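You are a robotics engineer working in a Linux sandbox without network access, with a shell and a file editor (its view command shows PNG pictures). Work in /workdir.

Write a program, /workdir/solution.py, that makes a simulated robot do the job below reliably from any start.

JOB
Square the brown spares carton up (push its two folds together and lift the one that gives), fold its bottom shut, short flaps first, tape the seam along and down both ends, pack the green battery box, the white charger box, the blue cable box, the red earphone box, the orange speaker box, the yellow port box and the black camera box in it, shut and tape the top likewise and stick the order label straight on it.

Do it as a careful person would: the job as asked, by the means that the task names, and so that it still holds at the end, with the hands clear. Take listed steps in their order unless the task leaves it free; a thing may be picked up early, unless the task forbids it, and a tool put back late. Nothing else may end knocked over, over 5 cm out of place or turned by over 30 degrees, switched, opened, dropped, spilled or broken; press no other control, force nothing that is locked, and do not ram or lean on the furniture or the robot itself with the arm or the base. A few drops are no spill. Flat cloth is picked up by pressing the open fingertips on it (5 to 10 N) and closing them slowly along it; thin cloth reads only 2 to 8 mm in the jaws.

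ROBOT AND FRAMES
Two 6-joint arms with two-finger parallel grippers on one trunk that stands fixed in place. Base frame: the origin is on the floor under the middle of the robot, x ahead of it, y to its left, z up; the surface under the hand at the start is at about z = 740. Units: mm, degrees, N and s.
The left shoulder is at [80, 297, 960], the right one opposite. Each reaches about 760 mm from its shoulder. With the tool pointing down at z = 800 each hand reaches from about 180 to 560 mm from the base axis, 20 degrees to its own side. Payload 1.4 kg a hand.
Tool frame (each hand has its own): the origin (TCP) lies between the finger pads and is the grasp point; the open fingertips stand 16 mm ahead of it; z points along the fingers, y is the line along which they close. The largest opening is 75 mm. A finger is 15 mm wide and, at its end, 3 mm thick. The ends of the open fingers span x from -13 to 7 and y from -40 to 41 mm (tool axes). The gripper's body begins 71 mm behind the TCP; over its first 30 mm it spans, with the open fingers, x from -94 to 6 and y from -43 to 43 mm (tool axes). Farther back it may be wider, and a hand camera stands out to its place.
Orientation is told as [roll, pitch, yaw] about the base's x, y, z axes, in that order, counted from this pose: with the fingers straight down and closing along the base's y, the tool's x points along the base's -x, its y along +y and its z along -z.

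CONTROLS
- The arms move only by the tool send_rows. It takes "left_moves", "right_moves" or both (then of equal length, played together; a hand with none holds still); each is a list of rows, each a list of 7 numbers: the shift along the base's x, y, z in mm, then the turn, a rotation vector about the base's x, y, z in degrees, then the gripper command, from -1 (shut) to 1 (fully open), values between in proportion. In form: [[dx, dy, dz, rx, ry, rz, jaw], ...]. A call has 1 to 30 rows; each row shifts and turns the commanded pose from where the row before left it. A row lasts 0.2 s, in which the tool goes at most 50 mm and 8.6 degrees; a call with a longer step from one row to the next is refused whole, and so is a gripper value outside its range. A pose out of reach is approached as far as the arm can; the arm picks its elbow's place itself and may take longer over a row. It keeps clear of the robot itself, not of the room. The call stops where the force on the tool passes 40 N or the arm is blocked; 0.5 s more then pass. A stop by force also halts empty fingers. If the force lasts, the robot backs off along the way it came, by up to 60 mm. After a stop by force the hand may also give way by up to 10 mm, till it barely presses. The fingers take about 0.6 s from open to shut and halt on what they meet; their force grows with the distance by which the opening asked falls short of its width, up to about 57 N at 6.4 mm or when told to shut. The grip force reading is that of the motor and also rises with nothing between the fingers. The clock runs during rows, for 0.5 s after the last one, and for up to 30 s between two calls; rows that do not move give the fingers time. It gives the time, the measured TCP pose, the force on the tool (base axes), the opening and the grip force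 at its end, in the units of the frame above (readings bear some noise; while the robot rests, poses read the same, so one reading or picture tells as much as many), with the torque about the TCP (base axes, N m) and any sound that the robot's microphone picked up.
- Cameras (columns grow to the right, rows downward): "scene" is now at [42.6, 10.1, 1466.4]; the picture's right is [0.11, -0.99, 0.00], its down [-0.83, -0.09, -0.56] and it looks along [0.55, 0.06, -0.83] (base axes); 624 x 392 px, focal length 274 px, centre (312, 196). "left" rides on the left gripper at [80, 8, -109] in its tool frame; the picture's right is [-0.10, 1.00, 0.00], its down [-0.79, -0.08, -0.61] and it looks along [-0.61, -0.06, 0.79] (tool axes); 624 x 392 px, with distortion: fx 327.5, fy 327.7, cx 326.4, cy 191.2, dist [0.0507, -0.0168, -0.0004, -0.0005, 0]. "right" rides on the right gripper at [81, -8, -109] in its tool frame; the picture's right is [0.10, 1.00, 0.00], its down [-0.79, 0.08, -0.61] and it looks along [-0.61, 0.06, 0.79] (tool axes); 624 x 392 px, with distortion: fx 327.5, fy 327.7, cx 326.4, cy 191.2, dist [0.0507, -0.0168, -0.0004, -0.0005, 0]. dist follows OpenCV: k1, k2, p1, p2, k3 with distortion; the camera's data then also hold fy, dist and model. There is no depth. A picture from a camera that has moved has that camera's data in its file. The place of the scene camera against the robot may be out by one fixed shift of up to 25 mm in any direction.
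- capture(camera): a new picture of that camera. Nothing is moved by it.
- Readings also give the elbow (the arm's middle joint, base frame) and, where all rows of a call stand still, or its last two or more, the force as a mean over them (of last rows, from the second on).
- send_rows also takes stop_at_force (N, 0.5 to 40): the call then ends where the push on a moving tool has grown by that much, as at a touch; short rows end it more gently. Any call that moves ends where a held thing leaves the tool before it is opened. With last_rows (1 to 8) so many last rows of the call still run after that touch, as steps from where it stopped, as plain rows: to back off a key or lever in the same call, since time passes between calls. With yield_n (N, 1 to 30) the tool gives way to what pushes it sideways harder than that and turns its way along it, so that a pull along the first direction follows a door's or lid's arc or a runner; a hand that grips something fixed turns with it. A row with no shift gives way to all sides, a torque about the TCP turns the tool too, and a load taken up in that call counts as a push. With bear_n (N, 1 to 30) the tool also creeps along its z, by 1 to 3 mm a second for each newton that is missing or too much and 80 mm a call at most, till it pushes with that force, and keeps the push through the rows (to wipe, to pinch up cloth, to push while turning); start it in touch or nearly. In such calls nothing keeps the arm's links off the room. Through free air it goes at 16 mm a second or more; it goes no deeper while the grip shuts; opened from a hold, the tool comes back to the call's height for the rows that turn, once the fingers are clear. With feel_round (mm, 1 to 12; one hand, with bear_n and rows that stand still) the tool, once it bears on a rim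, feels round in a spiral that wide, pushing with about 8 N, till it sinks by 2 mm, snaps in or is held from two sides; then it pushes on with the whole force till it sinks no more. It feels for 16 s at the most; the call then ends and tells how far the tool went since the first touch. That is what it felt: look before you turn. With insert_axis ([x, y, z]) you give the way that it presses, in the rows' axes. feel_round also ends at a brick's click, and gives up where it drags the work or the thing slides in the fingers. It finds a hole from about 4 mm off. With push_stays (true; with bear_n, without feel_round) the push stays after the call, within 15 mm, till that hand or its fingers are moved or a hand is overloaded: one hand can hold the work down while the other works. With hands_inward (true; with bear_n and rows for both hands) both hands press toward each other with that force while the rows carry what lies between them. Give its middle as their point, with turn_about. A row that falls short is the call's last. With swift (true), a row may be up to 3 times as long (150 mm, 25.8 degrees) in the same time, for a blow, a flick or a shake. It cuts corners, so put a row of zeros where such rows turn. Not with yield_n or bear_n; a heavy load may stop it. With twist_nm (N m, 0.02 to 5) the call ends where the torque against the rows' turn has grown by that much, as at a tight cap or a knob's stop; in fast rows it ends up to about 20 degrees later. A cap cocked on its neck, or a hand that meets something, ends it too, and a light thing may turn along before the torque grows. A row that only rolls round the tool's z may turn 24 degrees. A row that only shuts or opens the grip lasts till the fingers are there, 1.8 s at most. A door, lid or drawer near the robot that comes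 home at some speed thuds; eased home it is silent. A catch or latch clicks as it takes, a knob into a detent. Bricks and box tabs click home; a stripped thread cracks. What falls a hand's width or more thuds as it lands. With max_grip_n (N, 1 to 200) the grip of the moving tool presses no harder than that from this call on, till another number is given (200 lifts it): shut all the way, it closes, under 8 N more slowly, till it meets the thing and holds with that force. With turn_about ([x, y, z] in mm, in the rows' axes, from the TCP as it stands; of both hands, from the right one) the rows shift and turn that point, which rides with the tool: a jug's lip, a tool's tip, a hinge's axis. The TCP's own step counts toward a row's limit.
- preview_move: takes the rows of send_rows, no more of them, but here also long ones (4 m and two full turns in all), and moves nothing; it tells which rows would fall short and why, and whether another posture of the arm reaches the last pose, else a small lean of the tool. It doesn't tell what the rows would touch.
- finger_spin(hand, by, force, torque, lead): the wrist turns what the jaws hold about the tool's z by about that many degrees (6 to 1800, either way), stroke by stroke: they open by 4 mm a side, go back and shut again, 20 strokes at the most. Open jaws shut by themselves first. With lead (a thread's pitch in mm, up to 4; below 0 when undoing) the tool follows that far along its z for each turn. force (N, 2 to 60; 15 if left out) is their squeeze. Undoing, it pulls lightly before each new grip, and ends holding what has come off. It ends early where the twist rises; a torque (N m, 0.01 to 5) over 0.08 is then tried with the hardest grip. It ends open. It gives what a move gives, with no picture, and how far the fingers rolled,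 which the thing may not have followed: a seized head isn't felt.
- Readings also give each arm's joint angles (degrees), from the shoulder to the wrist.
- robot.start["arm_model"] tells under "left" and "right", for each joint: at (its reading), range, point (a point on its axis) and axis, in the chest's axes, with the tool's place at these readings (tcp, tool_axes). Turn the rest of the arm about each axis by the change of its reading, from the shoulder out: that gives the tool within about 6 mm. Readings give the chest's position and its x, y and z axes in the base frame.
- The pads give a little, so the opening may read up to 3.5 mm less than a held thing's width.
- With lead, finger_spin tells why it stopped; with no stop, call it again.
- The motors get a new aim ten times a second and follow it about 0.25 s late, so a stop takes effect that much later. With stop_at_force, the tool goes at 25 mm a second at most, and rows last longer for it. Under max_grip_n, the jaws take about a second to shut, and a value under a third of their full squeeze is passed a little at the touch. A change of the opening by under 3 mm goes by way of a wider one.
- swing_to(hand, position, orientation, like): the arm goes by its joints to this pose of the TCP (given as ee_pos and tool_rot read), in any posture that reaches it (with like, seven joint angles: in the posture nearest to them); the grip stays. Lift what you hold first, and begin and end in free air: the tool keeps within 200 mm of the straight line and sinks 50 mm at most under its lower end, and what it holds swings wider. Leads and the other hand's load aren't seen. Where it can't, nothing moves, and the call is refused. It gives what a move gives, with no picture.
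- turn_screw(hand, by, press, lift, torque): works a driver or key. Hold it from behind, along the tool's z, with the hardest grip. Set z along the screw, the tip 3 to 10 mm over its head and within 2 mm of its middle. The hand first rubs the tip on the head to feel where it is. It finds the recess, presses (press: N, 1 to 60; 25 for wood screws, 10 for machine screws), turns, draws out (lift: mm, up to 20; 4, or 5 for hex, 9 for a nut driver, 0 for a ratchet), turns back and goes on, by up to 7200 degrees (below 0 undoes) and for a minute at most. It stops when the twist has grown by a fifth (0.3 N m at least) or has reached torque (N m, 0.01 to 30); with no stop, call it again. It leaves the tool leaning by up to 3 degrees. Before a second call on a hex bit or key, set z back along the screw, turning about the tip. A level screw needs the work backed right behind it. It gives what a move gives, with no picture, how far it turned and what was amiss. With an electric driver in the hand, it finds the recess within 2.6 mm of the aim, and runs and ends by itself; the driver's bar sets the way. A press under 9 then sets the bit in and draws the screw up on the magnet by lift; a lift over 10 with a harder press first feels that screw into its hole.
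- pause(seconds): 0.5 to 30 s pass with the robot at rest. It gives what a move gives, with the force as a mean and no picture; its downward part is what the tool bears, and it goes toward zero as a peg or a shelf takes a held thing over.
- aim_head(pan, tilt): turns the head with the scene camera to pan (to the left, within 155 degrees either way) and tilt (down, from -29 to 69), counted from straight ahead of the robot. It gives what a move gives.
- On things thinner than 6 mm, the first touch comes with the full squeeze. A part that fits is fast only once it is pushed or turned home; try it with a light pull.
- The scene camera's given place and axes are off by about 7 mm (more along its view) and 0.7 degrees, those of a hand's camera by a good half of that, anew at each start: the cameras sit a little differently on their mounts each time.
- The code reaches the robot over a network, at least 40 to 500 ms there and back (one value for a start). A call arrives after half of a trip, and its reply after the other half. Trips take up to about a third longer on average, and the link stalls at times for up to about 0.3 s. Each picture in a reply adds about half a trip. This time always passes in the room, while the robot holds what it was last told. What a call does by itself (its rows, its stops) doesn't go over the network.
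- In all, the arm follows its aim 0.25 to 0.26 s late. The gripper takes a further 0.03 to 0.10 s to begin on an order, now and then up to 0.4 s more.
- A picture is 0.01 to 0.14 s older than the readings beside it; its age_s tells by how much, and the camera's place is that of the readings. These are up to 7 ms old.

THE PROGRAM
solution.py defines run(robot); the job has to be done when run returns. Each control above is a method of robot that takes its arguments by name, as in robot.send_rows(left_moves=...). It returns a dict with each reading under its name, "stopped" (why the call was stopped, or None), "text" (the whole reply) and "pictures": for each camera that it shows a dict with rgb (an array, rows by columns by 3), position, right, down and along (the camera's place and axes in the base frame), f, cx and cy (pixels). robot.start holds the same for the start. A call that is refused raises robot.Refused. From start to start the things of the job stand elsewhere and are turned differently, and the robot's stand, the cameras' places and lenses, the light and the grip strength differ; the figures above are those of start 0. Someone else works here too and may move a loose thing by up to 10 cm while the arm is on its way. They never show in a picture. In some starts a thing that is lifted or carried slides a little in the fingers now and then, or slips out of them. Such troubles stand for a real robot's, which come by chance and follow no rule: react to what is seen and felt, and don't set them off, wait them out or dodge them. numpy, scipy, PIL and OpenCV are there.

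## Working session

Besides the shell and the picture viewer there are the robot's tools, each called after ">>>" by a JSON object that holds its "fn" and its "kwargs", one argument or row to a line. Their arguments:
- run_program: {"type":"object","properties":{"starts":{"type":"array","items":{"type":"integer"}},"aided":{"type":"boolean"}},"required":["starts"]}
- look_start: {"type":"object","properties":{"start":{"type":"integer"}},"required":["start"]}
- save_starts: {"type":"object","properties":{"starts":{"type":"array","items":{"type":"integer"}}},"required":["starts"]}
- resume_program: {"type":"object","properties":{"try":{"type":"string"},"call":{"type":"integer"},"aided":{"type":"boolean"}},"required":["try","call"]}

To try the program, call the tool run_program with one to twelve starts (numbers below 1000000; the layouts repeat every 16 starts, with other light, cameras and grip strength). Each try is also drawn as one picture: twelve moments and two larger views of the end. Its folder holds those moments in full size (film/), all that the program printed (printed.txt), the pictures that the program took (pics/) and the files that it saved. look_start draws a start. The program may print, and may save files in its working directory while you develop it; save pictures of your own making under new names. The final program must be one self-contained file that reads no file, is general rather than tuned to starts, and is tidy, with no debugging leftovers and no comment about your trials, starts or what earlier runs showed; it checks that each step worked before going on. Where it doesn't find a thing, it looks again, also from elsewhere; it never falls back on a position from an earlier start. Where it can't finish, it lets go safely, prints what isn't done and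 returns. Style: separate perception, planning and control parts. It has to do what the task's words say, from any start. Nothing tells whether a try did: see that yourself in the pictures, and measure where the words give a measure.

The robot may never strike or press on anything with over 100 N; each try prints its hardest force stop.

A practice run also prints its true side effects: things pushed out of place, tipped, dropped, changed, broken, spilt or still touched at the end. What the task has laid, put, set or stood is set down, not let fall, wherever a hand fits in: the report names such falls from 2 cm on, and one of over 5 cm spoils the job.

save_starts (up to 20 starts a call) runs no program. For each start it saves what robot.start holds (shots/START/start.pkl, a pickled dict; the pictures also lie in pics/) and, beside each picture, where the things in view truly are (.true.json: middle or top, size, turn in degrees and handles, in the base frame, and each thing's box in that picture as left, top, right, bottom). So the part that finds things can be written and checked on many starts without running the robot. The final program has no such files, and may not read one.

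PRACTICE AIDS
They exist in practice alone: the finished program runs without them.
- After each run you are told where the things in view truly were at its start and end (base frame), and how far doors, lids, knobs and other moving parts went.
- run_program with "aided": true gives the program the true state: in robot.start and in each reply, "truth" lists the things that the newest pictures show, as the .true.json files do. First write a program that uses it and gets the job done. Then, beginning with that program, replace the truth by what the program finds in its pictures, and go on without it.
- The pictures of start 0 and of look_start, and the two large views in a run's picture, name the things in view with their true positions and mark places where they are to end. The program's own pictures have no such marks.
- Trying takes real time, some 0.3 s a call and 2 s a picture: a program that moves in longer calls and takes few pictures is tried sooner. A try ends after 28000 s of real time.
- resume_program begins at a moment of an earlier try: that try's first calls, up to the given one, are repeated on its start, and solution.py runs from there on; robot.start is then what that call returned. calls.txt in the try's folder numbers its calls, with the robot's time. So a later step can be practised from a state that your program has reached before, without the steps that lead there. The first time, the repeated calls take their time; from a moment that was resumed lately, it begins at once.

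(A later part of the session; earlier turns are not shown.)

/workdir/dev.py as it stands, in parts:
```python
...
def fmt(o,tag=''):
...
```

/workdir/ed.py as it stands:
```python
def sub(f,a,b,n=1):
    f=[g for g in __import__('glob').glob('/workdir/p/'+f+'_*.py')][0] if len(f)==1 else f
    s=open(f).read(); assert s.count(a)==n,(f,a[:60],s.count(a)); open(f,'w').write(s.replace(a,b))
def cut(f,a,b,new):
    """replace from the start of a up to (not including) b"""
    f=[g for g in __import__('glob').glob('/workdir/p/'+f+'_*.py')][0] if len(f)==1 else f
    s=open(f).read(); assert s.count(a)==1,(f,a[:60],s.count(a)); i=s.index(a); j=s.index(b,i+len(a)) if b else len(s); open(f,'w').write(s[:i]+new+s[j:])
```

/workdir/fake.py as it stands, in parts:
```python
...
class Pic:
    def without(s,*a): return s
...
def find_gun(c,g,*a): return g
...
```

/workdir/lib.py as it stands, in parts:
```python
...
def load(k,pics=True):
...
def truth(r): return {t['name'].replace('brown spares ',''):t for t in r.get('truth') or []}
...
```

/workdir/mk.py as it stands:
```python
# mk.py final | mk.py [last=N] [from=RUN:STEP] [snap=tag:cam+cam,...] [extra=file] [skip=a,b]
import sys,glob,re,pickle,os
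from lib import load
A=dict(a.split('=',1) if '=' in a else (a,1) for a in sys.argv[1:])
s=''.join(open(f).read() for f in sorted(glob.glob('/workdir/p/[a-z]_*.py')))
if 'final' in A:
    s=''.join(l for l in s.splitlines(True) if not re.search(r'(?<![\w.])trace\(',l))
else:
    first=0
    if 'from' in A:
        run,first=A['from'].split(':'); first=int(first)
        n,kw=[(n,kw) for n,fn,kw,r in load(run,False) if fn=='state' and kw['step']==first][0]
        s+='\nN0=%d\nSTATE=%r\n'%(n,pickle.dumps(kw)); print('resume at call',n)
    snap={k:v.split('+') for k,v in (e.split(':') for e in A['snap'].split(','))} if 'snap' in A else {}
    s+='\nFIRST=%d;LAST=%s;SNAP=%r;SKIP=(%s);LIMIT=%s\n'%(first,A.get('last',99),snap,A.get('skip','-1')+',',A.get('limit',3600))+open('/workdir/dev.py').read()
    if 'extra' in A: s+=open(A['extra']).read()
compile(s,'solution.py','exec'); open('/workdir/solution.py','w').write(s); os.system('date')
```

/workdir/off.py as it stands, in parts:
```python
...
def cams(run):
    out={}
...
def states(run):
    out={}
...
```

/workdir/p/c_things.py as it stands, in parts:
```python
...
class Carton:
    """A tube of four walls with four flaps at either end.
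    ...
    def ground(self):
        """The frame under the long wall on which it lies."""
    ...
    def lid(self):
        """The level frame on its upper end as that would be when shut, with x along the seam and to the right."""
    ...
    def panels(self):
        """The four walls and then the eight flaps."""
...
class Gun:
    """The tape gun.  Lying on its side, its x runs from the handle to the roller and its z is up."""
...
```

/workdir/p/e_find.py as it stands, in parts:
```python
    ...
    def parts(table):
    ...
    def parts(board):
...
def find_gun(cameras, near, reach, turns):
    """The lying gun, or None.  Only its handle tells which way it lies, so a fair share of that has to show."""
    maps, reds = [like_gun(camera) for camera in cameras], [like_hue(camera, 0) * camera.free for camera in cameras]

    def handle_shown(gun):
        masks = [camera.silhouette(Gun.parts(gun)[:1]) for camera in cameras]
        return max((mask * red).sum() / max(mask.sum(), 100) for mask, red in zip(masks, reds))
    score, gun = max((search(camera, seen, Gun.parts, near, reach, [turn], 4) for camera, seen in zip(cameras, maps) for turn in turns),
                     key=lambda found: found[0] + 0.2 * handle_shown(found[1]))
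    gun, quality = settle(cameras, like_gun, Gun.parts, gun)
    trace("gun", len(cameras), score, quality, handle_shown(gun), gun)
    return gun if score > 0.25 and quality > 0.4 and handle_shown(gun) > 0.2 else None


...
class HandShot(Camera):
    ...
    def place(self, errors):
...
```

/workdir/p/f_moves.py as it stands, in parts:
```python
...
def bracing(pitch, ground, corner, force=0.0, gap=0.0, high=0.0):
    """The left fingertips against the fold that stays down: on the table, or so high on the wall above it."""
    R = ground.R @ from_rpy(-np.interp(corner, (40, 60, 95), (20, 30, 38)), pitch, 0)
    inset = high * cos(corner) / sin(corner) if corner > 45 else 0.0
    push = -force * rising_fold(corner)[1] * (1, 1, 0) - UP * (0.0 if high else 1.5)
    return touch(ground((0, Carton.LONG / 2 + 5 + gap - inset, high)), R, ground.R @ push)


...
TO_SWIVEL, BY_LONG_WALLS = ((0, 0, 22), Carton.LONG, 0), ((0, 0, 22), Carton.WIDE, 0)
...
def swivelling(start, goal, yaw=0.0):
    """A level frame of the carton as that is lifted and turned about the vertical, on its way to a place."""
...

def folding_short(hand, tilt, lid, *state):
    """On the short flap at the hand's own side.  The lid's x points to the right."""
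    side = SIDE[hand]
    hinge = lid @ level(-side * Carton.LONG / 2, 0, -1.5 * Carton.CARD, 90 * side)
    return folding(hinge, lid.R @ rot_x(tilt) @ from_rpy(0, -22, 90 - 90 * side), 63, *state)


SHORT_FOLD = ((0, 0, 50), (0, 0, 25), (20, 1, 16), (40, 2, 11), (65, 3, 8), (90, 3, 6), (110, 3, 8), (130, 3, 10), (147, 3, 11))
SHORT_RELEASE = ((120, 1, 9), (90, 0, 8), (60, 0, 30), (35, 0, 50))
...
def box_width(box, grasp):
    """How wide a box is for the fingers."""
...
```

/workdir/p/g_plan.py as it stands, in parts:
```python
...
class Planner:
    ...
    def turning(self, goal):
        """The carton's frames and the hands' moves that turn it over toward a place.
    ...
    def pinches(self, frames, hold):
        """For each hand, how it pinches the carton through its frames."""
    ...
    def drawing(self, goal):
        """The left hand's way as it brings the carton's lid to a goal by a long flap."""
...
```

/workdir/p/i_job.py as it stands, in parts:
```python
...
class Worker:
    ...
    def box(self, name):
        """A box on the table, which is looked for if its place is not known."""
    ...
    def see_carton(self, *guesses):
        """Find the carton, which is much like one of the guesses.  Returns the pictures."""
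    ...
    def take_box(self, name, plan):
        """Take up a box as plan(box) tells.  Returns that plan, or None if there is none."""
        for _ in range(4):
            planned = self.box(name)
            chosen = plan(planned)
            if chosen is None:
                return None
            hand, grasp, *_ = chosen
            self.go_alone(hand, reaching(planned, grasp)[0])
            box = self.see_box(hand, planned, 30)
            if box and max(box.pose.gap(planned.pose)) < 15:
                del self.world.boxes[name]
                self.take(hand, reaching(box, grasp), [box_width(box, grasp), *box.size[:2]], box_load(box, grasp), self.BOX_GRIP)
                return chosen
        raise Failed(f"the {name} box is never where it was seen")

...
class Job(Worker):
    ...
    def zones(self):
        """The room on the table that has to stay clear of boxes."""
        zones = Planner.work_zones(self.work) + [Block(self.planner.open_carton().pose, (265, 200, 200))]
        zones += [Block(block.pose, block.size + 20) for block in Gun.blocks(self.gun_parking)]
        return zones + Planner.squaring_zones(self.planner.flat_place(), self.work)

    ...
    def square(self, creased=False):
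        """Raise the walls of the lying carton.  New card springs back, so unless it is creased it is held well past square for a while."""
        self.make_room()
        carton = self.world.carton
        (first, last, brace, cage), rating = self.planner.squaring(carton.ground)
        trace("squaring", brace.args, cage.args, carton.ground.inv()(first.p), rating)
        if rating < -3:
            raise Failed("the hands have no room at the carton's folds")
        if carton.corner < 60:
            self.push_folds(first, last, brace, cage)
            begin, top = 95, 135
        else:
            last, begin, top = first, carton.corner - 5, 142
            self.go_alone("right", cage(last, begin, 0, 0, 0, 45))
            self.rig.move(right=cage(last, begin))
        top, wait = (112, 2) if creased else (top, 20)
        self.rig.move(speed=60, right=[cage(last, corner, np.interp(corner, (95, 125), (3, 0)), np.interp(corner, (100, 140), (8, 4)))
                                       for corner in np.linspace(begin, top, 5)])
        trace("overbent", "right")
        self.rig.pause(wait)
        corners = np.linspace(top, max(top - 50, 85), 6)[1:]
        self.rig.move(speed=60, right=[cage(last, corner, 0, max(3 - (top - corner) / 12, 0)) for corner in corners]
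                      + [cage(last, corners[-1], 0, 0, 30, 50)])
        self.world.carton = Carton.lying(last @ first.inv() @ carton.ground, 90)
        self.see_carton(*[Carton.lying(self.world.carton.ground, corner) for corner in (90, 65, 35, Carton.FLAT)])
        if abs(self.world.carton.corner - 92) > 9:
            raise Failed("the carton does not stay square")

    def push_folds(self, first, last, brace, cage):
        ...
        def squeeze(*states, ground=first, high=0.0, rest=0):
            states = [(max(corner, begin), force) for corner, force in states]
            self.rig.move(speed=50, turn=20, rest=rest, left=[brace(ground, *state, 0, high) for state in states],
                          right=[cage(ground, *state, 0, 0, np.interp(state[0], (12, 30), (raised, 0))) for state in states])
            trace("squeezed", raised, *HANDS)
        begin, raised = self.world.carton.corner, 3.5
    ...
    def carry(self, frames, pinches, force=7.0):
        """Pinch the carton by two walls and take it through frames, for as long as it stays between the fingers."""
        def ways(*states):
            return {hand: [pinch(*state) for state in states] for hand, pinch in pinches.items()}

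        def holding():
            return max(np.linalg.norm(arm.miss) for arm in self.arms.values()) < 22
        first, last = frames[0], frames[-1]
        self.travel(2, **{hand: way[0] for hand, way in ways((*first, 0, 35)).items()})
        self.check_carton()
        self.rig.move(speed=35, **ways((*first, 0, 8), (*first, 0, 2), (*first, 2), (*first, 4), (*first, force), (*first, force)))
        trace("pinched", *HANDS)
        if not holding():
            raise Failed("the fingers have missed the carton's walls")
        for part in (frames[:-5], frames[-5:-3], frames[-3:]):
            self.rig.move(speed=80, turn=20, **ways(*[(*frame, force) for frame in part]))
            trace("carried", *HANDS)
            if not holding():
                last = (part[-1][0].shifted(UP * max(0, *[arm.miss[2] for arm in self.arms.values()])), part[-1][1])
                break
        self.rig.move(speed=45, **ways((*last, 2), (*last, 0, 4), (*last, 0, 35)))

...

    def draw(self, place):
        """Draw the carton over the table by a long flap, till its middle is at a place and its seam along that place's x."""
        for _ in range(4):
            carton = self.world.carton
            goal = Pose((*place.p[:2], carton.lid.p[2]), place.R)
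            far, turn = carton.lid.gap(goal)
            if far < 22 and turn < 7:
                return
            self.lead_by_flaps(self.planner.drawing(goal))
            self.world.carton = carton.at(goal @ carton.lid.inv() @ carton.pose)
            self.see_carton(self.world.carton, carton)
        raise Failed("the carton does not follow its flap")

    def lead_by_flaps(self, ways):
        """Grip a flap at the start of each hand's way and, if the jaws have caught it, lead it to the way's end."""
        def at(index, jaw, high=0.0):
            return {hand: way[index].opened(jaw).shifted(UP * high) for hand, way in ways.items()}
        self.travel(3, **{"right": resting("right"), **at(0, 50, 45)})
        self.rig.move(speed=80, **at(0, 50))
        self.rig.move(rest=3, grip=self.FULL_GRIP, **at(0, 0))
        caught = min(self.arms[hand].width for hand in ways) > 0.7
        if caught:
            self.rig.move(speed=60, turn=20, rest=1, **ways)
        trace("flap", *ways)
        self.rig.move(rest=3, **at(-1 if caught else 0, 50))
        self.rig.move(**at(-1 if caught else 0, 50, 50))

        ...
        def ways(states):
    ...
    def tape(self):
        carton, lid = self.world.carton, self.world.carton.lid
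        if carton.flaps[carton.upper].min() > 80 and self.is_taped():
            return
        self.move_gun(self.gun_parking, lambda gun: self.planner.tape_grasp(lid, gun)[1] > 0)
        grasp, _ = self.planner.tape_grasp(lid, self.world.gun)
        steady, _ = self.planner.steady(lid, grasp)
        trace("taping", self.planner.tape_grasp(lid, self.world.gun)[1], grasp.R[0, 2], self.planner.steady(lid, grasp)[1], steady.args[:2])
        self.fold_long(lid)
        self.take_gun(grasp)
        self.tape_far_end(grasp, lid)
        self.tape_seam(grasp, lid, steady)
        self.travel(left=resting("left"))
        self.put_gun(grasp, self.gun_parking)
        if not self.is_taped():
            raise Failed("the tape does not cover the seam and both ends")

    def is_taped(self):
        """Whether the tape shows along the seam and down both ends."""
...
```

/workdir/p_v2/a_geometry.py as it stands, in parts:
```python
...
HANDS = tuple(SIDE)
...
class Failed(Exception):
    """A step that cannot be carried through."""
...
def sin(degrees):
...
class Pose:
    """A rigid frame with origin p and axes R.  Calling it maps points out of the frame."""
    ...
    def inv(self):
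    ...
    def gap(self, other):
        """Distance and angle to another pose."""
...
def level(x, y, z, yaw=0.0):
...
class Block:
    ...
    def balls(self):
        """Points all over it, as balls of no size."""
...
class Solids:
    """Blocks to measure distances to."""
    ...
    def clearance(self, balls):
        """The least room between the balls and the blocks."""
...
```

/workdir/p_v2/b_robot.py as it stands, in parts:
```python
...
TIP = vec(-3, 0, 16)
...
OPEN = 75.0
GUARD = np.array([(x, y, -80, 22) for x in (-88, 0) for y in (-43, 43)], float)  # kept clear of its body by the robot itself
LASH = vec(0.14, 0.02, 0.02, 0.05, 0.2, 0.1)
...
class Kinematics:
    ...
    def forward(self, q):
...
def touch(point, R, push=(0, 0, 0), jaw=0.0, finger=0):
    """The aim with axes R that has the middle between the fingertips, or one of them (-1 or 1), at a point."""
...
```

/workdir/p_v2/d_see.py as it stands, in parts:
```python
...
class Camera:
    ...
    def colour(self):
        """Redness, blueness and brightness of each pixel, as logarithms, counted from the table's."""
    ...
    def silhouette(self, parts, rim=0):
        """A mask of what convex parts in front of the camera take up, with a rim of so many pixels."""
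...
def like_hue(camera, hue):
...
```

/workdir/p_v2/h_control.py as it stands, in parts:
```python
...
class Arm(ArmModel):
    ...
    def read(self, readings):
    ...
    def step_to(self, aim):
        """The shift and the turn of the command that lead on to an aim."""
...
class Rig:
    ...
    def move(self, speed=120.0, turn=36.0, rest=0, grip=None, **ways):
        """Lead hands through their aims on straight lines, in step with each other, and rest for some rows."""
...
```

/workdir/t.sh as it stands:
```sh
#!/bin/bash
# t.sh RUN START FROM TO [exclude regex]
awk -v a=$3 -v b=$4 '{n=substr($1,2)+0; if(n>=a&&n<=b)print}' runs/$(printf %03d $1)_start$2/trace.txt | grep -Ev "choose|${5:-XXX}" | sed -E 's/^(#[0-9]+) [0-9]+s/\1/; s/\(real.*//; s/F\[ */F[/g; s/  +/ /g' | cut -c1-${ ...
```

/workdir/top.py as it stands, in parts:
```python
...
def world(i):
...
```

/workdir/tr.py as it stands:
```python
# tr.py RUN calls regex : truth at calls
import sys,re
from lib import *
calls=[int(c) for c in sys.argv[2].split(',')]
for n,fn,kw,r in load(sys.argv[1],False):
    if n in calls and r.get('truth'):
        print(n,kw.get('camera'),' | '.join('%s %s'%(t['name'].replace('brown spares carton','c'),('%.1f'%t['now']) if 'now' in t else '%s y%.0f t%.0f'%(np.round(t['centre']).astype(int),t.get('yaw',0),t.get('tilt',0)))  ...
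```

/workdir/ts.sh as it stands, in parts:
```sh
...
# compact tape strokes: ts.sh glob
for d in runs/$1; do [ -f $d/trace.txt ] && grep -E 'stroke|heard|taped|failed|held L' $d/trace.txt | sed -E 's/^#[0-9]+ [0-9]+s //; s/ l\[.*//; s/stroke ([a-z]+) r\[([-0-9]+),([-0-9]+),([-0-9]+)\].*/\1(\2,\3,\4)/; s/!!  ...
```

```bash
cd /workdir && cat > w36.py <<'E'
from off import *
import re
for run in ['70_%d'%i for i in range(60,72)]+['64_%d'%i for i in range(48,60)]:
    C=cams(run); S=states(run); o=''
    job=S[1]
    for n,c in C.items():
        if n<job.call or 'red tape gun' not in c.truth or c.name in o or c.name=='left': continue
        t=c.truth['red tape gun']; P=level(*np.array(t['centre'])+job.gauge+(0,5,0),t['yaw'])
        m=cv2.erode(c.silhouette(Gun.parts(P)[:1]),np.ones((3,3)))*c.free>0
        if m.sum()<30: continue
        k=np.median(c.colour[m],0); o+=' %s hue %.0f sat %.2f tint %s'%(c.name,np.degrees(np.arctan2(k[1],k[0])),np.hypot(*k[:2]),(c.tint*100).round())
    print(run,o)
E
OMP_NUM_THREADS=1 timeout 550 python3 w36.py; sed -n '/^def table_tint/,/^def find_flat/p;/^def tint_round/,/^def [a-z_]*(/p' p/e_find.py p/d_see.py | head -50; grep -n "HUE" p/*.py | head
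```

```text
70_60  scene hue -1 sat 0.94 tint [  8. -19. 465.] right hue -2 sat 1.01 tint [  6. -16. 483.]
70_61  scene hue -2 sat 0.95 tint [  8. -21. 476.] right hue -1 sat 1.02 tint [  4. -14. 483.]
70_62  scene hue -3 sat 0.89 tint [  8. -23. 471.] right hue -2 sat 0.87 tint [  8. -22. 497.]
70_63  scene hue -2 sat 0.87 tint [  6. -16. 488.] right hue -3 sat 0.87 tint [ 11. -19. 485.]
70_64  scene hue -2 sat 0.92 tint [ 13. -21. 477.] right hue -2 sat 0.88 tint [  8. -16. 489.]
70_65  scene hue -2 sat 0.96 tint [  1. -16. 459.] right hue -2 sat 0.95 tint [  4. -16. 488.]
70_66  scene hue -0 sat 0.92 tint [  7. -17. 485.] right hue -3 sat 0.92 tint [  8. -17. 474.]
70_67  scene hue 107 sat 0.16 tint [  4. -16. 478.]
70_68  scene hue -0 sat 0.93 tint [  3.  -9. 467.] right hue -1 sat 0.94 tint [ -1.  -5. 501.]
70_69  scene hue -4 sat 0.87 tint [  7. -19. 475.] right hue -3 sat 0.88 tint [  7. -15. 491.]
70_70  scene hue -1 sat 0.88 tint [  3. -20. 477.] right hue -0 sat 0.96 tint [ 10. -20. 476.]
70_71  right hue -13 sat 0.20 tint [ 17. -27. 474.] scene hue -2 sat 0.97 tint [ 10. -23. 449.]
64_48  scene hue -2 sat 0.92 tint [  5. -17. 486.] right hue -3 sat 0.91 tint [ 11. -20. 474.]
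64_49  scene hue -3 sat 0.92 tint [  6. -13. 496.] right hue -1 sat 0.96 tint [  7. -13. 502.]
64_50  scene hue -1 sat 0.86 tint [  5. -20. 503.] right hue -4 sat 0.87 tint [  7. -21. 503.]
64_51  scene hue 1 sat 0.36 tint [  8. -19. 466.] right hue -1 sat 1.01 tint [  8. -17. 486.]
64_52  scene hue -2 sat 0.96 tint [ 11. -21. 450.] right hue -2 sat 0.98 tint [  7. -18. 472.]
64_53  scene hue -1 sat 0.88 tint [  2. -12. 474.] right hue -0 sat 0.85 tint [  3. -12. 494.]
64_54  scene hue -2 sat 0.90 tint [ 12. -20. 467.] right hue -1 sat 0.94 tint [ 11. -21. 476.]
64_55  right hue -6 sat 0.51 tint [  6. -17. 495.] scene hue -1 sat 0.96 tint [  8. -21. 465.]
64_56  scene hue -1 sat 0.92 tint [  9. -21. 476.] right hue 5 sat 0.66 tint [  8. -17. 485.]
64_57  scene hue -3 sat 0.91 tint [  4. -19. 479.] right hue -1 sat 1.01 tint [  2. -17. 505.]
64_58  scene hue -2 sat 0.90 tint [ 10. -24. 487.] right hue -3 sat 0.91 tint [  9. -23. 478.]
64_59  scene hue -2 sat 0.93 tint [  9. -21. 473.] right hue -1 sat 1.01 tint [  8. -21. 473.]
def table_tint(camera):
    """The table's colour: the commonest pale one in front of the robot."""
    colours = camera.colours_at(grid((350, 700), (-480, 350), TABLE, 80))
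    colours = colours[(np.abs(colours[:, 0] - colours[:, 1] - 0.15) < 0.2) & (colours[:, 2] > np.median(colours[:, 2]) - 0.4)]
    near = np.abs(colours[::20, None, :2] - colours[:, :2]).max(-1) < 0.025
    return np.median(colours[near[near.sum(1).argmax()]], axis=0)


def tint_round(camera, ground):
def tint_round(camera, ground):
    """The table's colour, as it shows round the flat carton."""
    """The table's colour, as it shows round the flat carton."""
    band = ground(grid((-180, 180), (-340, 170), 0, 80))
    band = ground(grid((-180, 180), (-340, 170), 0, 80))
    return np.median(camera.without(flat_parts(ground)).colours_at(band), axis=0)
    return np.median(camera.without(flat_parts(ground)).colours_at(band), axis=0)




def card_tint(cameras, ground):
def card_tint(cameras, ground):
    """What the table's colour must be for one camera, judged by its pictures of the flat carton."""
    patch = ground(grid((-100, 100), (-250, 80), 10))
    return np.median(np.vstack([camera.colours_at(patch) for camera in cameras]), axis=0) - CARD_COLOUR


def flat_parts(ground):
    return Carton.lying(ground, Carton.FLAT).parts()


def find_flat_carton(camera):
p/d_see.py:81:HUES = {"red": 7, "blue": 122, "green": 200, "yellow": 275}
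p/d_see.py:82:TAPE_HUE = 310
p/d_see.py:120:    return filled(camera, np.maximum(like_hue(camera, 0), like_hue(camera, TAPE_HUE)), 12)
p/d_see.py:141:    like = {"orange": like_orange, "black": like_black}.get(box.name) or partial(like_hue, hue=HUES[box.name])
```

```bash
cd /workdir && cat > e1.py <<'E'
from ed import *
sub('e','[like_hue(camera, 0) * camera.free for camera in cameras]','[like_hue(camera, 0) for camera in cameras]')
sub('b','''GUARD = np.array([(x, y, -80, 22) for x in (-88, 0) for y in (-43, 43)], float)  # kept clear of its body by the robot itself''',
'''# The corners of the gripper and its camera have to keep further from the robot's body than from other things.
GUARD = np.array([(x, y, -80, 22) for x in (-88, 0) for y in (-43, 43)] + [(80, 0, -118, 36)], float)''')
E
PYTHONPATH=. python3 e1.py; cat > w36.py <<'E'
from off import *
import plib
def tr(tag,*a): plib.LASTT=a
plib.trace=tr
C=cams('70_67'); job=states('70_67')[1]
g=find_gun([C[32].without(job.world.carton.parts())],job.world.table@Pose((-100,-250,29)),260,range(-40,131,8)); print(fmt(plib.LASTT))
for run in ('70_64','64_59','70_60','70_61'):
    job=states(run)[8]; frames,P=job.planner.turning(job.work.p)
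    for h in HANDS:
        a=job.arms[h]; o=[]
        for f in frames: a.step_to(P[h](*f,7.0)); o.append(round(a.strain))
        print(run,h,P[h].args[-3:],o)
E
OMP_NUM_THREADS=1 timeout 550 python3 w36.py; (OMP_NUM_THREADS=1 timeout 3000 python3 fake.py 16:48 'WARN|failed' > /tmp/fake_16_80.txt 2>&1 &); W=150 ./t.sh 70 65 418 430; python3 v.py 70_65 2 1 425 426 427 428 2>&1 | tail -1
```

```text
(1 0.54 1.22 0.47 [454,-457,769]/5)
70_64 left (37, -20, -20) [58, 77, 75, 74, 57, 47, 43, 38]
70_64 right (24, -65, -65) [40, 41, 36, 34, 39, 36, 39, 32]
64_59 left (37, -20, -20) [62, 80, 76, 69, 56, 43, 35, 28]
64_59 right (24, -50, -50) [47, 48, 41, 41, 48, 51, 59, 50]
70_60 left (37, -35, -35) [52, 62, 44, 45, 45, 46, 46, 43]
70_60 right (37, -20, -20) [42, 49, 46, 50, 54, 55, 57, 51]
70_61 left (37, -5, -5) [69, 89, 80, 68, 55, 45, 40, 35]
70_61 right (24, -65, -65) [43, 43, 37, 36, 43, 44, 51, 42]
#427 carton 3 0.70 0.68 [400,-21,792] h-91 Z[0,0,1] a87 f[11,13,1,1] TRUE e[1,0,0] r[0,0,-1] a87 lb90 lt38 rt82
#428 gun 1 0.73 0.91 [453,-318,769]/68(e-4,5,0/1)
#430 check 0.76 0.76 [400,-21,792] h-91 Z[0,0,1] a87 f[11,13,1,1] TRUE e[1,0,0] r[0,0,-1] a87 lb90 lt38 rt82
4
```

```bash
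cd /workdir && cat > e1.py <<'E'
from ed import *
sub('i','self.rig.move(speed=80, turn=20, **ways(*[(*frame, force)','self.rig.move(speed=80, turn=20, rest=2, **ways(*[(*frame, force)')
E
PYTHONPATH=. python3 e1.py; cat > w36.py <<'E'
from off import *
job=states('70_65')[17]; lid=job.world.carton.lid; print(fmt(lid),{k:fmt(b.top) for k,b in job.world.packed.items()})
for n,fn,kw,r in load('70_65',False):
    if n in(417,418,431) and fn=='send_rows':
        for h in HANDS:
            a=job.arms[h]; a.read(r); P=a.kin.forward(a.joints); B=a.kin.balls(a.joints,0)
            print(n,len(kw[h+'_moves']),h,fmt(lid.inv()(P(TIP))),r[h+'_wrist_force'],[round(Solids([p]).clearance(B)) for p in job.world.carton.panels()[6:8]])
E
OMP_NUM_THREADS=1 timeout 550 python3 w36.py; grep -h "folding_short" runs/070_start65/trace.txt; grep -h "overbent L" runs/070_*/trace.txt | sed -E 's/F\[[^]]*\] w[0-9.]+//g; s/overbent//' | tr '\n' ' '; python3 tr.py 70_65 425 'box' | cut -c1-150
```

```text
[400,-18,844]/-89 {'green': '[73,30,-80]', 'blue': '[73,-31,-74]', 'yellow': '[-73,30,-78]', 'red': '[-4,34,-73]', 'white': '[-12,-28,-67]', 'black': '[0,34,-51]', 'orange': '[-4,-28,-41]'}
417 21 left [-111,-2,2] [-2.1, 2.4, 4.9] [15, 68]
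417 21 right [70,0,-50] [-0.2, 0.6, 0.1] [13, 59]
418 1 left [-114,-2,4] [0.8, 0.3, 3.0] [15, 69]
418 1 right [70,0,-49] [-2.1, -0.4, 0.5] [14, 59]
431 21 left [-74,1,-52] [-0.3, -3.7, 4.4] [14, 57]
431 21 right [76,-1,-49] [-0.4, 3.5, 3.8] [14, 60]
#92 193s choose left folding_short (12) 19
#92 193s choose right folding_short (12) 26
#414 808s choose left folding_short (12) 40
#414 808s choose right folding_short (12) 43
#428 833s choose left folding_short (12) 39
#428 833s choose right folding_short (12) 44
#95 202s  L(miss[2,1,1] ) R(miss[-2,1,-1] ) #447 890s  L(miss[0,0,0] ) R(miss[-1,6,2] ) #95 213s  L(miss[-5,1,-2] ) R(miss[0,-1,0] ) #344 728s  L(miss[0,-4,5] ) R(miss[-2,-1,-2] ) #143 299s  L(miss[-1,0,4] ) R(miss[-1,0,2] ) #394 826s  L(miss[-1,-4,1] ) R(miss[-1,3,1] ) #119 271s  L(miss[-1,3,1] ) R(miss[0,1,2] ) #379 828s  L(miss[2,-2,1] ) R(miss[1,5,4] ) #106 235s  L(miss[2,0,3] ) R(miss[-2,0,2] ) #387 819s  L(miss[2,-1,2] ) R(miss[2,4,3] ) #95 201s  L(miss[-1,1,1] ) R(miss[-2,0,0] ) #431 841s  L(miss[-1,-2,1] ) R(miss[0,6,3] ) #98 210s  L(miss[-2,0,0] ) R(miss[1,0,2] ) #408 832s  L(miss[0,0,2] ) R(miss[0,4,2] ) #106 222s  L(miss[-2,0,1] ) R(miss[-2,-1,1] ) #400 802s  L(miss[-1,0,2] ) R(miss[0,5,2] ) #110 245s  L(miss[2,0,4] ) R(miss[-1,0,2] ) #92 233s  L(miss[-4,0,-1] ) R(miss[-4,1,1] ) #325 796s  L(miss[-3,-2,1] ) R(miss[-3,5,4] ) #105 244s  L(miss[-2,0,2] ) R(miss[0,-1,3] ) 425 scene green battery box [429 -91 756] y-180 t0 | white charger box [372  -7 763] y-180 t4 | red earphone box [434 -12 757] y0 t0 | orange speaker 
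```

View /workdir/pics/o.png

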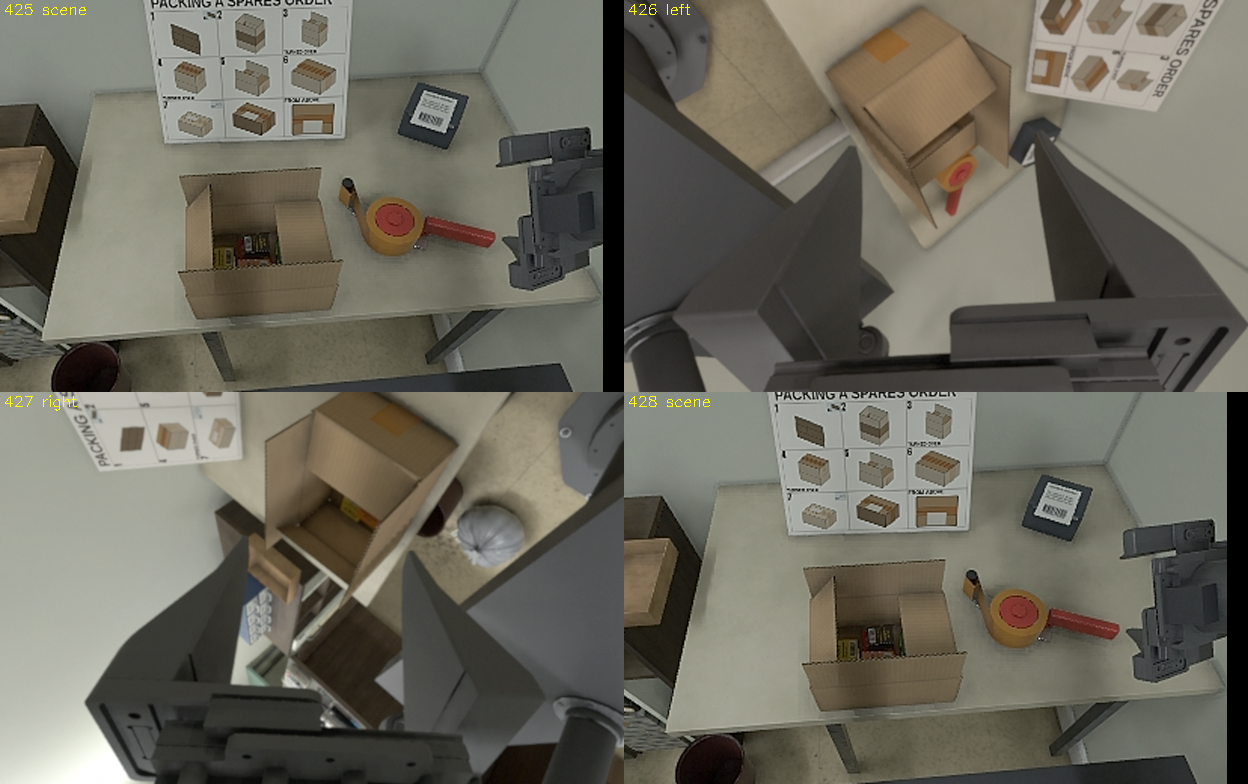

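```bash
cd /workdir && cat > e1.py <<'E'
from ed import *
sub('f','def folding_short(hand, tilt, lid, *state):','def folding_short(hand, tilt, lid, angle, *state):')
sub('f','90 - 90 * side), 63, *state)','90 - 90 * side), np.interp(angle, (65, 110), (69, 63)), angle, *state)')
sub('f','(20, 1, 16), (40, 2, 11), (65, 3, 8), (90, 3, 6), (110','(20, 2, 16), (40, 3, 11), (65, 3.5, 8), (90, 3, 6), (110')
E
PYTHONPATH=. python3 e1.py; for d in runs/070_* runs/064_*; do echo -n "$(basename $d | sed s/start//) "; grep -E "squaring|squeezed|failed" $d/trace.txt | sed -E 's/^#[0-9]+ [0-9]+s //; s/ F\[[^]]*\] w[0-9.]+//g; s/miss//g; s/squeezed //; s/[()]//g; s/squaring/\n   SQ/; s/failed (.{16}).*/FAIL \1/' | awk 'BEGIN{k=0} /SQ/{k=0} {k++; if(k<=4||/FAIL the fing/)printf "%s | ",$0}' | cut -c1-260; echo; done
```

```text
070_60  |    SQ -10 -20 18 [0,0,0] 14 | 4 L[-4,6,0] R[-3,8,-1] | 5 L[-3,6,0] R[-5,8,-3] | 7 L[-3,6,0] R[-3,8,-2] | 

070_61  |    SQ -10 -20 18 [0,0,0] 12 | 4 L[-3,2,1] R[0,3,0] | 4 L[-2,3,1] R[0,-14,4] | 4 L[-3,3,1] R[1,-11,9] | 

070_62  |    SQ -10 -20 18 [0,0,0] 12 | 4 L[-5,9,1] R[-1,11,1] | 4 L[2,-23,7] R[-9,27,3] | FAIL the fingers have |    SQ -10 -20 18 [0,0,0] 16 | 4 L[-5,9,1] R[-3,10,0] | 4 L[-5,8,0] R[-3,-9,2] | 4 L[-5,8,0] R[-2,-8,7] | 

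070_63  |    SQ -10 -20 18 [0,0,0] 13 | 4 L[-8,7,-1] R[-7,8,-3] | 7 L[-8,7,-1] R[-6,8,-4] | 8 L[-7,7,0] R[-6,8,-4] | FAIL the fingers have |    SQ -10 -20 18 [0,0,0] 10 | 4 L[-7,8,-1] R[-4,8,-1] | 4 L[-7,7,-1] R[0,-9,2] | 4 L[-7,7,-1] R[0,-9,6] | 

070_64  |    SQ -10 -20 24 [0,0,0] 20 | 4 L[-3,3,0] R[-3,3,-1] | 5 L[-3,2,0] R[-8,3,-3] | 7 L[-2,3,1] R[-8,3,-5] | 

070_65  |    SQ -10 -20 18 [25,0,0] 8 | 4 L[-1,4,1] R[-2,3,-1] | 5 L[-1,4,0] R[-3,3,-3] | 7 L[0,4,1] R[-1,3,-2] | 

070_66  |    SQ -25 -20 24 [0,0,0] 27 | FAIL stopped in row 7 |  |    SQ -10 -20 24 [0,0,0] 19 | 4 L[-1,9,1] R[0,9,1] | 4 L[-1,8,0] R[2,-10,5] | 4 L[-1,9,0] R[2,-8,9] | 

070_67 FAIL there is no room | FAIL there is no room | FAIL there is no room | FAIL there is no room | 

070_68  |    SQ -25 -20 24 [25,0,0] 15 | 4 L[0,4,3] R[1,5,1] | 4 L[0,5,2] R[-3,-16,1] | 4 L[0,4,2] R[-3,-16,5] | 

070_69  |    SQ -10 -32 24 [0,0,0] 15 | 4 L[-5,9,0] R[-3,11,0] | 4 L[-4,8,0] R[5,-10,4] | 4 L[-4,7,0] R[11,-7,11] | 

070_70  |    SQ -10 -32 18 [0,0,0] 7 | 4 L[-5,8,0] R[5,11,5] | -0.11 L[-5,8,0] R[5,11,4] | -0.11 L[-6,8,-1] R[7,-7,7] | 

070_71  |    SQ -25 -20 24 [0,0,0] 19 | 4 L[-1,5,3] R[-1,7,0] | 4 L[-2,2,3] R[-1,7,5] | 4 L[-2,2,3] R[1,9,6] | 

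064_48 FAIL stopped in row 5 |  |    SQ -10 -20 24 [0,0,0] 20 | 4 L[-2,1,1] R[-2,2,1] | 4 L[-2,2,1] R[-2,-16,2] | 4 L[-2,3,1] R[-1,-11,8] | 

064_49  |    SQ -10 -20 24 [0,0,0] 12 | 4 L[-4,6,1] R[-4,4,-3] | 6 L[-3,5,0] R[-4,3,-2] | 6 L[0,2,0] R[-4,3,6] | 

064_50  |    SQ -25 -20 24 [0,0,0] 27 | 4 L[-2,10,3] R[9,8,6] | -0.85 L[-2,10,3] R[6,9,5] | -0.85 L[-3,9,2] R[-1,-15,1] | 

064_51  |    SQ -10 -20 18 [0,0,0] 10 | 4 L[-2,3,0] R[-3,1,-4] | 7 L[-1,2,0] R[-5,0,-7] | 10 L[-1,2,0] R[-7,-1,-8] | 

064_52  |    SQ -25 -20 24 [25,0,0] 15 | 4 L[0,3,3] R[0,3,-1] | 4 L[3,10,1] R[-29,-37,-16] | 4 L[2,6,2] R[6,1,8] | FAIL the fingers have | FAIL the fingers have | FAIL the fingers have | FAIL the fingers have | 

064_53  |    SQ -10 -32 24 [0,0,0] 14 | 4 L[-4,8,1] R[-5,9,0] | 4 L[-4,8,0] R[8,13,12] | 4 L[-5,7,0] R[5,10,9] | 

064_54  |    SQ -10 -32 18 [-12,0,0] 9 | 4 L[-4,8,0] R[5,11,4] | 0.52 L[-4,8,0] R[4,11,4] | 0.52 L[-3,8,0] R[3,-11,3] | 

064_55  |    SQ -25 -20 24 [0,0,0] 16 | 4 L[-1,6,3] R[-4,9,-2] | 6 L[-2,5,2] R[-6,9,-4] | 8 L[-2,5,2] R[-5,8,-5] | 

064_56  |    SQ -10 -32 18 [-12,0,0] 7 | 4 L[-5,4,1] R[1,7,3] | 1.85 L[-5,4,0] R[1,8,3] | 1.85 L[-5,4,0] R[3,-13,3] | 

064_57  |    SQ -10 -20 18 [0,0,0] 11 | 4 L[0,5,1] R[-2,6,0] | 4 L[0,3,2] R[-1,-14,3] | 4 L[1,3,2] R[-1,-13,8] | 

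064_58  |    SQ -10 -32 18 [-12,0,0] 6 | 4 L[-3,8,1] R[1,11,4] | 0.76 L[-3,8,1] R[-1,11,3] | 0.76 L[-2,8,0] R[3,-10,2] | 

064_59  |    SQ -10 -20 24 [0,0,0] 13 | 4 L[-2,7,0] R[5,9,5] | 0.03 L[-2,7,0] R[2,9,2] | 1.48 L[-2,7,0] R[1,9,1] | 
```

```bash
cd /workdir && cat > e1.py <<'E'
from ed import *
sub('f','''    return touch(ground((0, Carton.LONG / 2 + 5 + gap - inset, high)), R, ground.R @ push)''',
'''    return touch(ground((0, Carton.LONG / 2 + 5 + gap - inset, high + 8 * sin(abs(pitch)) - 1.4)), R, ground.R @ push)''')
cut('i','    def draw(self, place):','    def lead_by_flaps','''    def draw(self, place):
        """Bring the carton's middle to a place and its seam along that place's x: by a long flap if they stand up, or else by its walls."""
        for _ in range(4):
            carton = self.world.carton
            goal = Pose((*place.p[:2], carton.lid.p[2]), place.R)
            far, turn = carton.lid.gap(goal)
            if far < 22 and turn < 7:
                return
            if carton.flaps[carton.upper][2:].max() < 15:
                self.lead_by_flaps(self.planner.drawing(goal))
            else:
                frames = swivelling(carton.across, goal.p, goal.yaw + 90)
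                self.carry(frames, self.planner.pinches(frames, TO_SWIVEL))
            self.world.carton = carton.at(goal @ carton.lid.inv() @ carton.pose)
            self.see_carton(self.world.carton, carton)
        raise Failed("the carton does not come to its place")

''')
sub('i','''        carton, lid = self.world.carton, self.world.carton.lid
        if carton.flaps[carton.upper].min() > 80 and self.is_taped():
            return
''','''        if self.world.carton.flaps[self.world.carton.upper].min() > 80 and self.is_taped():
            return
        self.draw(self.work, slack=1.6)
        lid = self.world.carton.lid
''')
sub('i','def draw(self, place):','def draw(self, place, slack=1.0):')
sub('i','if far < 22 and turn < 7:','if far < 22 * slack and turn < 7 * slack:')
E
PYTHONPATH=. python3 e1.py; cat /tmp/fake_16_80.txt; ls -t /tmp/dry*.txt | head -1; sed -n '/def stowing/,/def retreat/p' p/g_plan.py
```

```text
/tmp/dry30.txt
    def stowing(self, name, hand):
        """The best places for a box in the upright carton.  Each hand reaches the end that is away from its own side."""
        meant = np.multiply(self.STOWAGE[name], (SIDE[hand], 1))
        rated = []
        for spot in itertools.product((self.END * SIDE[hand], *range(-24, 25, 4)), (meant[1], *range(-45, 46, 15))):
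            box, room = self.stowed(name, spot)
            rated.append((min(room, 13) - np.linalg.norm(spot - meant) / 10, box))
        best = max(rating for rating, _ in rated)
        return [box.at(self.world.carton.lid @ box.pose) for rating, box in sorted(rated, key=lambda pair: -pair[0])[:2] if rating > best - 1]

    def stowed(self, name, spot):
        """A box at a spot in the lid's frame, on the bottom or on another box.

        Also tells how many mm it has to spare: beside it, under the short flaps as they are bent in, and before it would tip.
        """
        half, packed = np.divide(Box.SIZES[name], 2), list(self.world.packed.values())
        gaps = [(np.abs(spot - box.pose.p[:2]) - half[:2] - np.ptp(box.corners, axis=0)[:2] / 2).max() for box in packed]
        under = max((box for box, gap in zip(packed, gaps) if gap < 0), key=lambda box: box.top[2], default=None)
        bottom = under.top[2] if under else Carton.CARD * (1 + (abs(spot[0]) > 30)) - 2 * Carton.LID
        to_wall = vec(Carton.LONG, Carton.WIDE) / 2 - np.abs(spot) - half[:2]
        below_hinge = -1.5 * Carton.CARD - bottom - 2 * half[2]
        rooms = [gap for box, gap in zip(packed, gaps) if box.top[2] > bottom + 3]
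        rooms += [to_wall[1] - 12, max(below_hinge - 54, math.hypot(to_wall[0], below_hinge) - Carton.FLAP + 4), below_hinge - 18]
        if under:
            rooms.append((under.size / 2 - np.abs(under.pose.inv()((*spot, 0))))[:2].min() - 8)
        return Box(name, Pose((*spot, bottom + half[2]))), min(rooms)

    def packing(self, box):
        """The hand, the grasp, the place in the upright carton and the way there for a box; None if it cannot be taken as it lies."""
        carton = self.world.carton
        ease = self.judge(ignored=["carton", box.name], extra=Carton(carton.pose).panels()[:8])
        hand = self.nearer(box.pose.p)

        def choices():
            for stowed in self.stowing(box.name, hand):
                pitches = (35, 30, 40) if abs(carton.lid.inv()(stowed.pose.p)[0]) > 50 else (0, 6, -6)
                for pitch, turn in itertools.product(pitches, (0, 180)):
                    grasp, place = box_grasp(box, turn, pitch), stowed.at(stowed.pose.moved(0, 0, turn + 90 - 90 * SIDE[hand]))
                    if ease(hand, reaching(box, grasp)) > 3:
                        for last, first in itertools.product((0, 6, 12), (12, 22, 32)):
                            yield hand, grasp, place, lowering(first, last, place, grasp, carton.lid)
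        plan, rating = best_of(choices(), lambda plan: ease(hand, plan[3]), 3.5)
        return plan if rating > -3 else None

    def foreseen(self, name, gun):
        """A planner for the time when the named box is to be packed."""
        world, order = copy.copy(self.world), list(self.STOWAGE)
        world.carton, world.gun = self.open_carton(), gun
        world.boxes = {other: box for other, box in world.boxes.items() if other in order[order.index(name):]}
        return Planner(world, self.arms)

    def grasps(self, box):
        """The hands and grasps that can take a box as it lies, the surest first."""
        ease = self.judge(ignored=[box.name])
        hands = [hand for hand in HANDS if box.pose.p[1] * SIDE[hand] > -120]
        for skews, pitch in itertools.product(((0,), (-14, 14), (-27, 27), (-38, 38)), (0, 15, 28, 38, 47)):
            for skew, turn, hand in itertools.product(skews, (0, 180, 90, 270), hands):
                grasp = box_grasp(box, turn + skew, pitch)
                if box_width(box, grasp) < OPEN - 9 and ease(hand, reaching(box, grasp)) > 3:
                    yield hand, grasp

    def within_reach(self, box):
        """Whether a box can be taken, if need be after it has been drawn nearer."""
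        if any(self.grasps(box)):
            return True
        slide = self.slide(box)
        return slide is not None and any(self.grasps(slide[-1]))

    def lane(self, box):
        """The room in front of a box through which it is reached, or drawn nearer."""
        return span(level(*box.pose.p, self.heading(self.nearer(box.pose.p + (0, 50, 0)), box.pose.p)), (-170, 30), (-55, 55), (-50, 50))

    def restaging(self, box, zones, later):
        """The hand, the grasp, a place outside the zones and the way there, for a box that the planner later has to pack; or None."""
        ease = self.judge(ignored=[box.name])
        by_pitch = itertools.groupby(self.grasps(box), lambda found: round(found[1].R[2, 2], 2))
        grasps = [found for _, alike in itertools.islice(by_pitch, 4) for found in itertools.islice(alike, 3)]
        lanes = [self.lane(other) for other in self.world.boxes.values()
                 if other.name != box.name and min(np.linalg.norm(other.pose.p - arm.kin.base) for arm in self.arms.values()) > 600]
        for suits, spared in ((later.packing, lanes), (later.packing, []), (lambda place: zones and any(later.grasps(place)), [])):
            for hand, grasp in grasps:
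                for place in itertools.islice(self.free_places(box, hand, grasp, zones + spared), 300):
                    way = reaching(place, grasp, 16)
                    if ease(hand, way) > 4 and suits(place):
                        return hand, grasp, place, way
        return None

    def free_places(self, box, hand, grasp, zones):
        """A box at places on the table that leave room round it, the handiest first."""
        x, y = World.TABLE_SIZE[:2] / 2 - 30
        spots = self.world.table(grid((-x, x), (-y, y), box.size[2] / 2, 44).reshape(-1, 3))
        away = np.linalg.norm((spots - self.arms[hand].kin.base)[:, :2], axis=1)
        things = Solids(self.world.obstacles("table", *Box.SIZES) + zones
                        + [Block(other.pose, other.size + 28) for other in self.world.boxes.values() if other.name != box.name])
        rated = []
        for spot, far in zip(spots[away < 640], away[away < 640]):
            room = things.clearance(np.array([(*spot, box.size[1] / 2)]))
            if room > 10:
                rated.append((abs(far - 400) - 4 * min(room, 50), tuple(spot)))
        for (_, spot), turn in itertools.product(sorted(rated), (0, -35, 35, -70, 70)):
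            place = box.at(level(*spot, self.heading(hand, vec(*spot)) + turn - atan2(-grasp.R[0, 1], grasp.R[1, 1])))
            if things.clearance(place.balls) > 10:
                yield place

    def slide(self, box):
        """The hand, its move and the place to which a box that cannot be taken is drawn: if it may be, one where it can.  Or None."""
        slides = itertools.islice(self.slides(box), 12)
        return best_of(slides, lambda slide: any(self.grasps(slide[-1])), 1)[0]

    def slides(self, box):
        ease, things = self.judge(ignored=[box.name]), Solids(self.world.obstacles("table", box.name))
        nearer, least = self.nearer(box.pose.p + (0, 50, 0)), min(things.clearance(box.balls) - 1, 20)
        pulls = sorted(itertools.product(range(30, 151, 20), range(-105, 106, 15)), key=lambda pull: -pull[0] * (0.3 + cos(pull[1])))
        for hand in (nearer, OTHER[nearer]):
            heading = self.heading(hand, box.pose.p)
            postures = [from_rpy(0, -pitch, heading + turn) @ rot_z(spin)
                        for turn in (0, -25, 25, -50, 50) for pitch in (25, 35, 45, 52, 58, 65, 15) for spin in (90, -90)]
            postures = [R for R in postures if ease(hand, [sliding(R, box.top, 0, high) for high in (0, 45)]) > 0]
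            for far, turn in pulls if postures else ():
                way = [box.at(box.pose.shifted(rot_z(heading + turn) @ (-far * share, 0, 0))) for share in np.linspace(0, 1, 6)]
                if min(things.clearance(stage.balls) for stage in way) > least and self.world.on_table(way[-1].corners) > 10:
                    points = np.linspace(*slide_points(box, way[-1]), 3)
                    R, rating = best_of(postures, lambda R: ease(hand, [sliding(R, point) for point in points]))
                    if rating > 0:
                        yield hand, partial(sliding, R), way[-1]

    def retreat(self, hand, start, jaw, other):
```

```bash
cd /workdir && cat > e1.py <<'E'
from ed import *
sub('i','[box_width(box, grasp), *box.size[:2]]','[box_width(box, grasp), *box.size]')
E
PYTHONPATH=. python3 e1.py; sleep 240; cat /tmp/fake_16_80.txt; ls -t /tmp/dry*.txt | head -1; OMP_NUM_THREADS=1 timeout 300 python3 fake.py 0:2 'WARN|failed'; python3 mk.py limit=2400
```

```text
/tmp/dry47.txt
0(0) 5:WARN arms 2 | 17:WARN arms 5
1(1) 5:WARN arms 2 | 17:WARN arms 5
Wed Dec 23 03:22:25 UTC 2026
```

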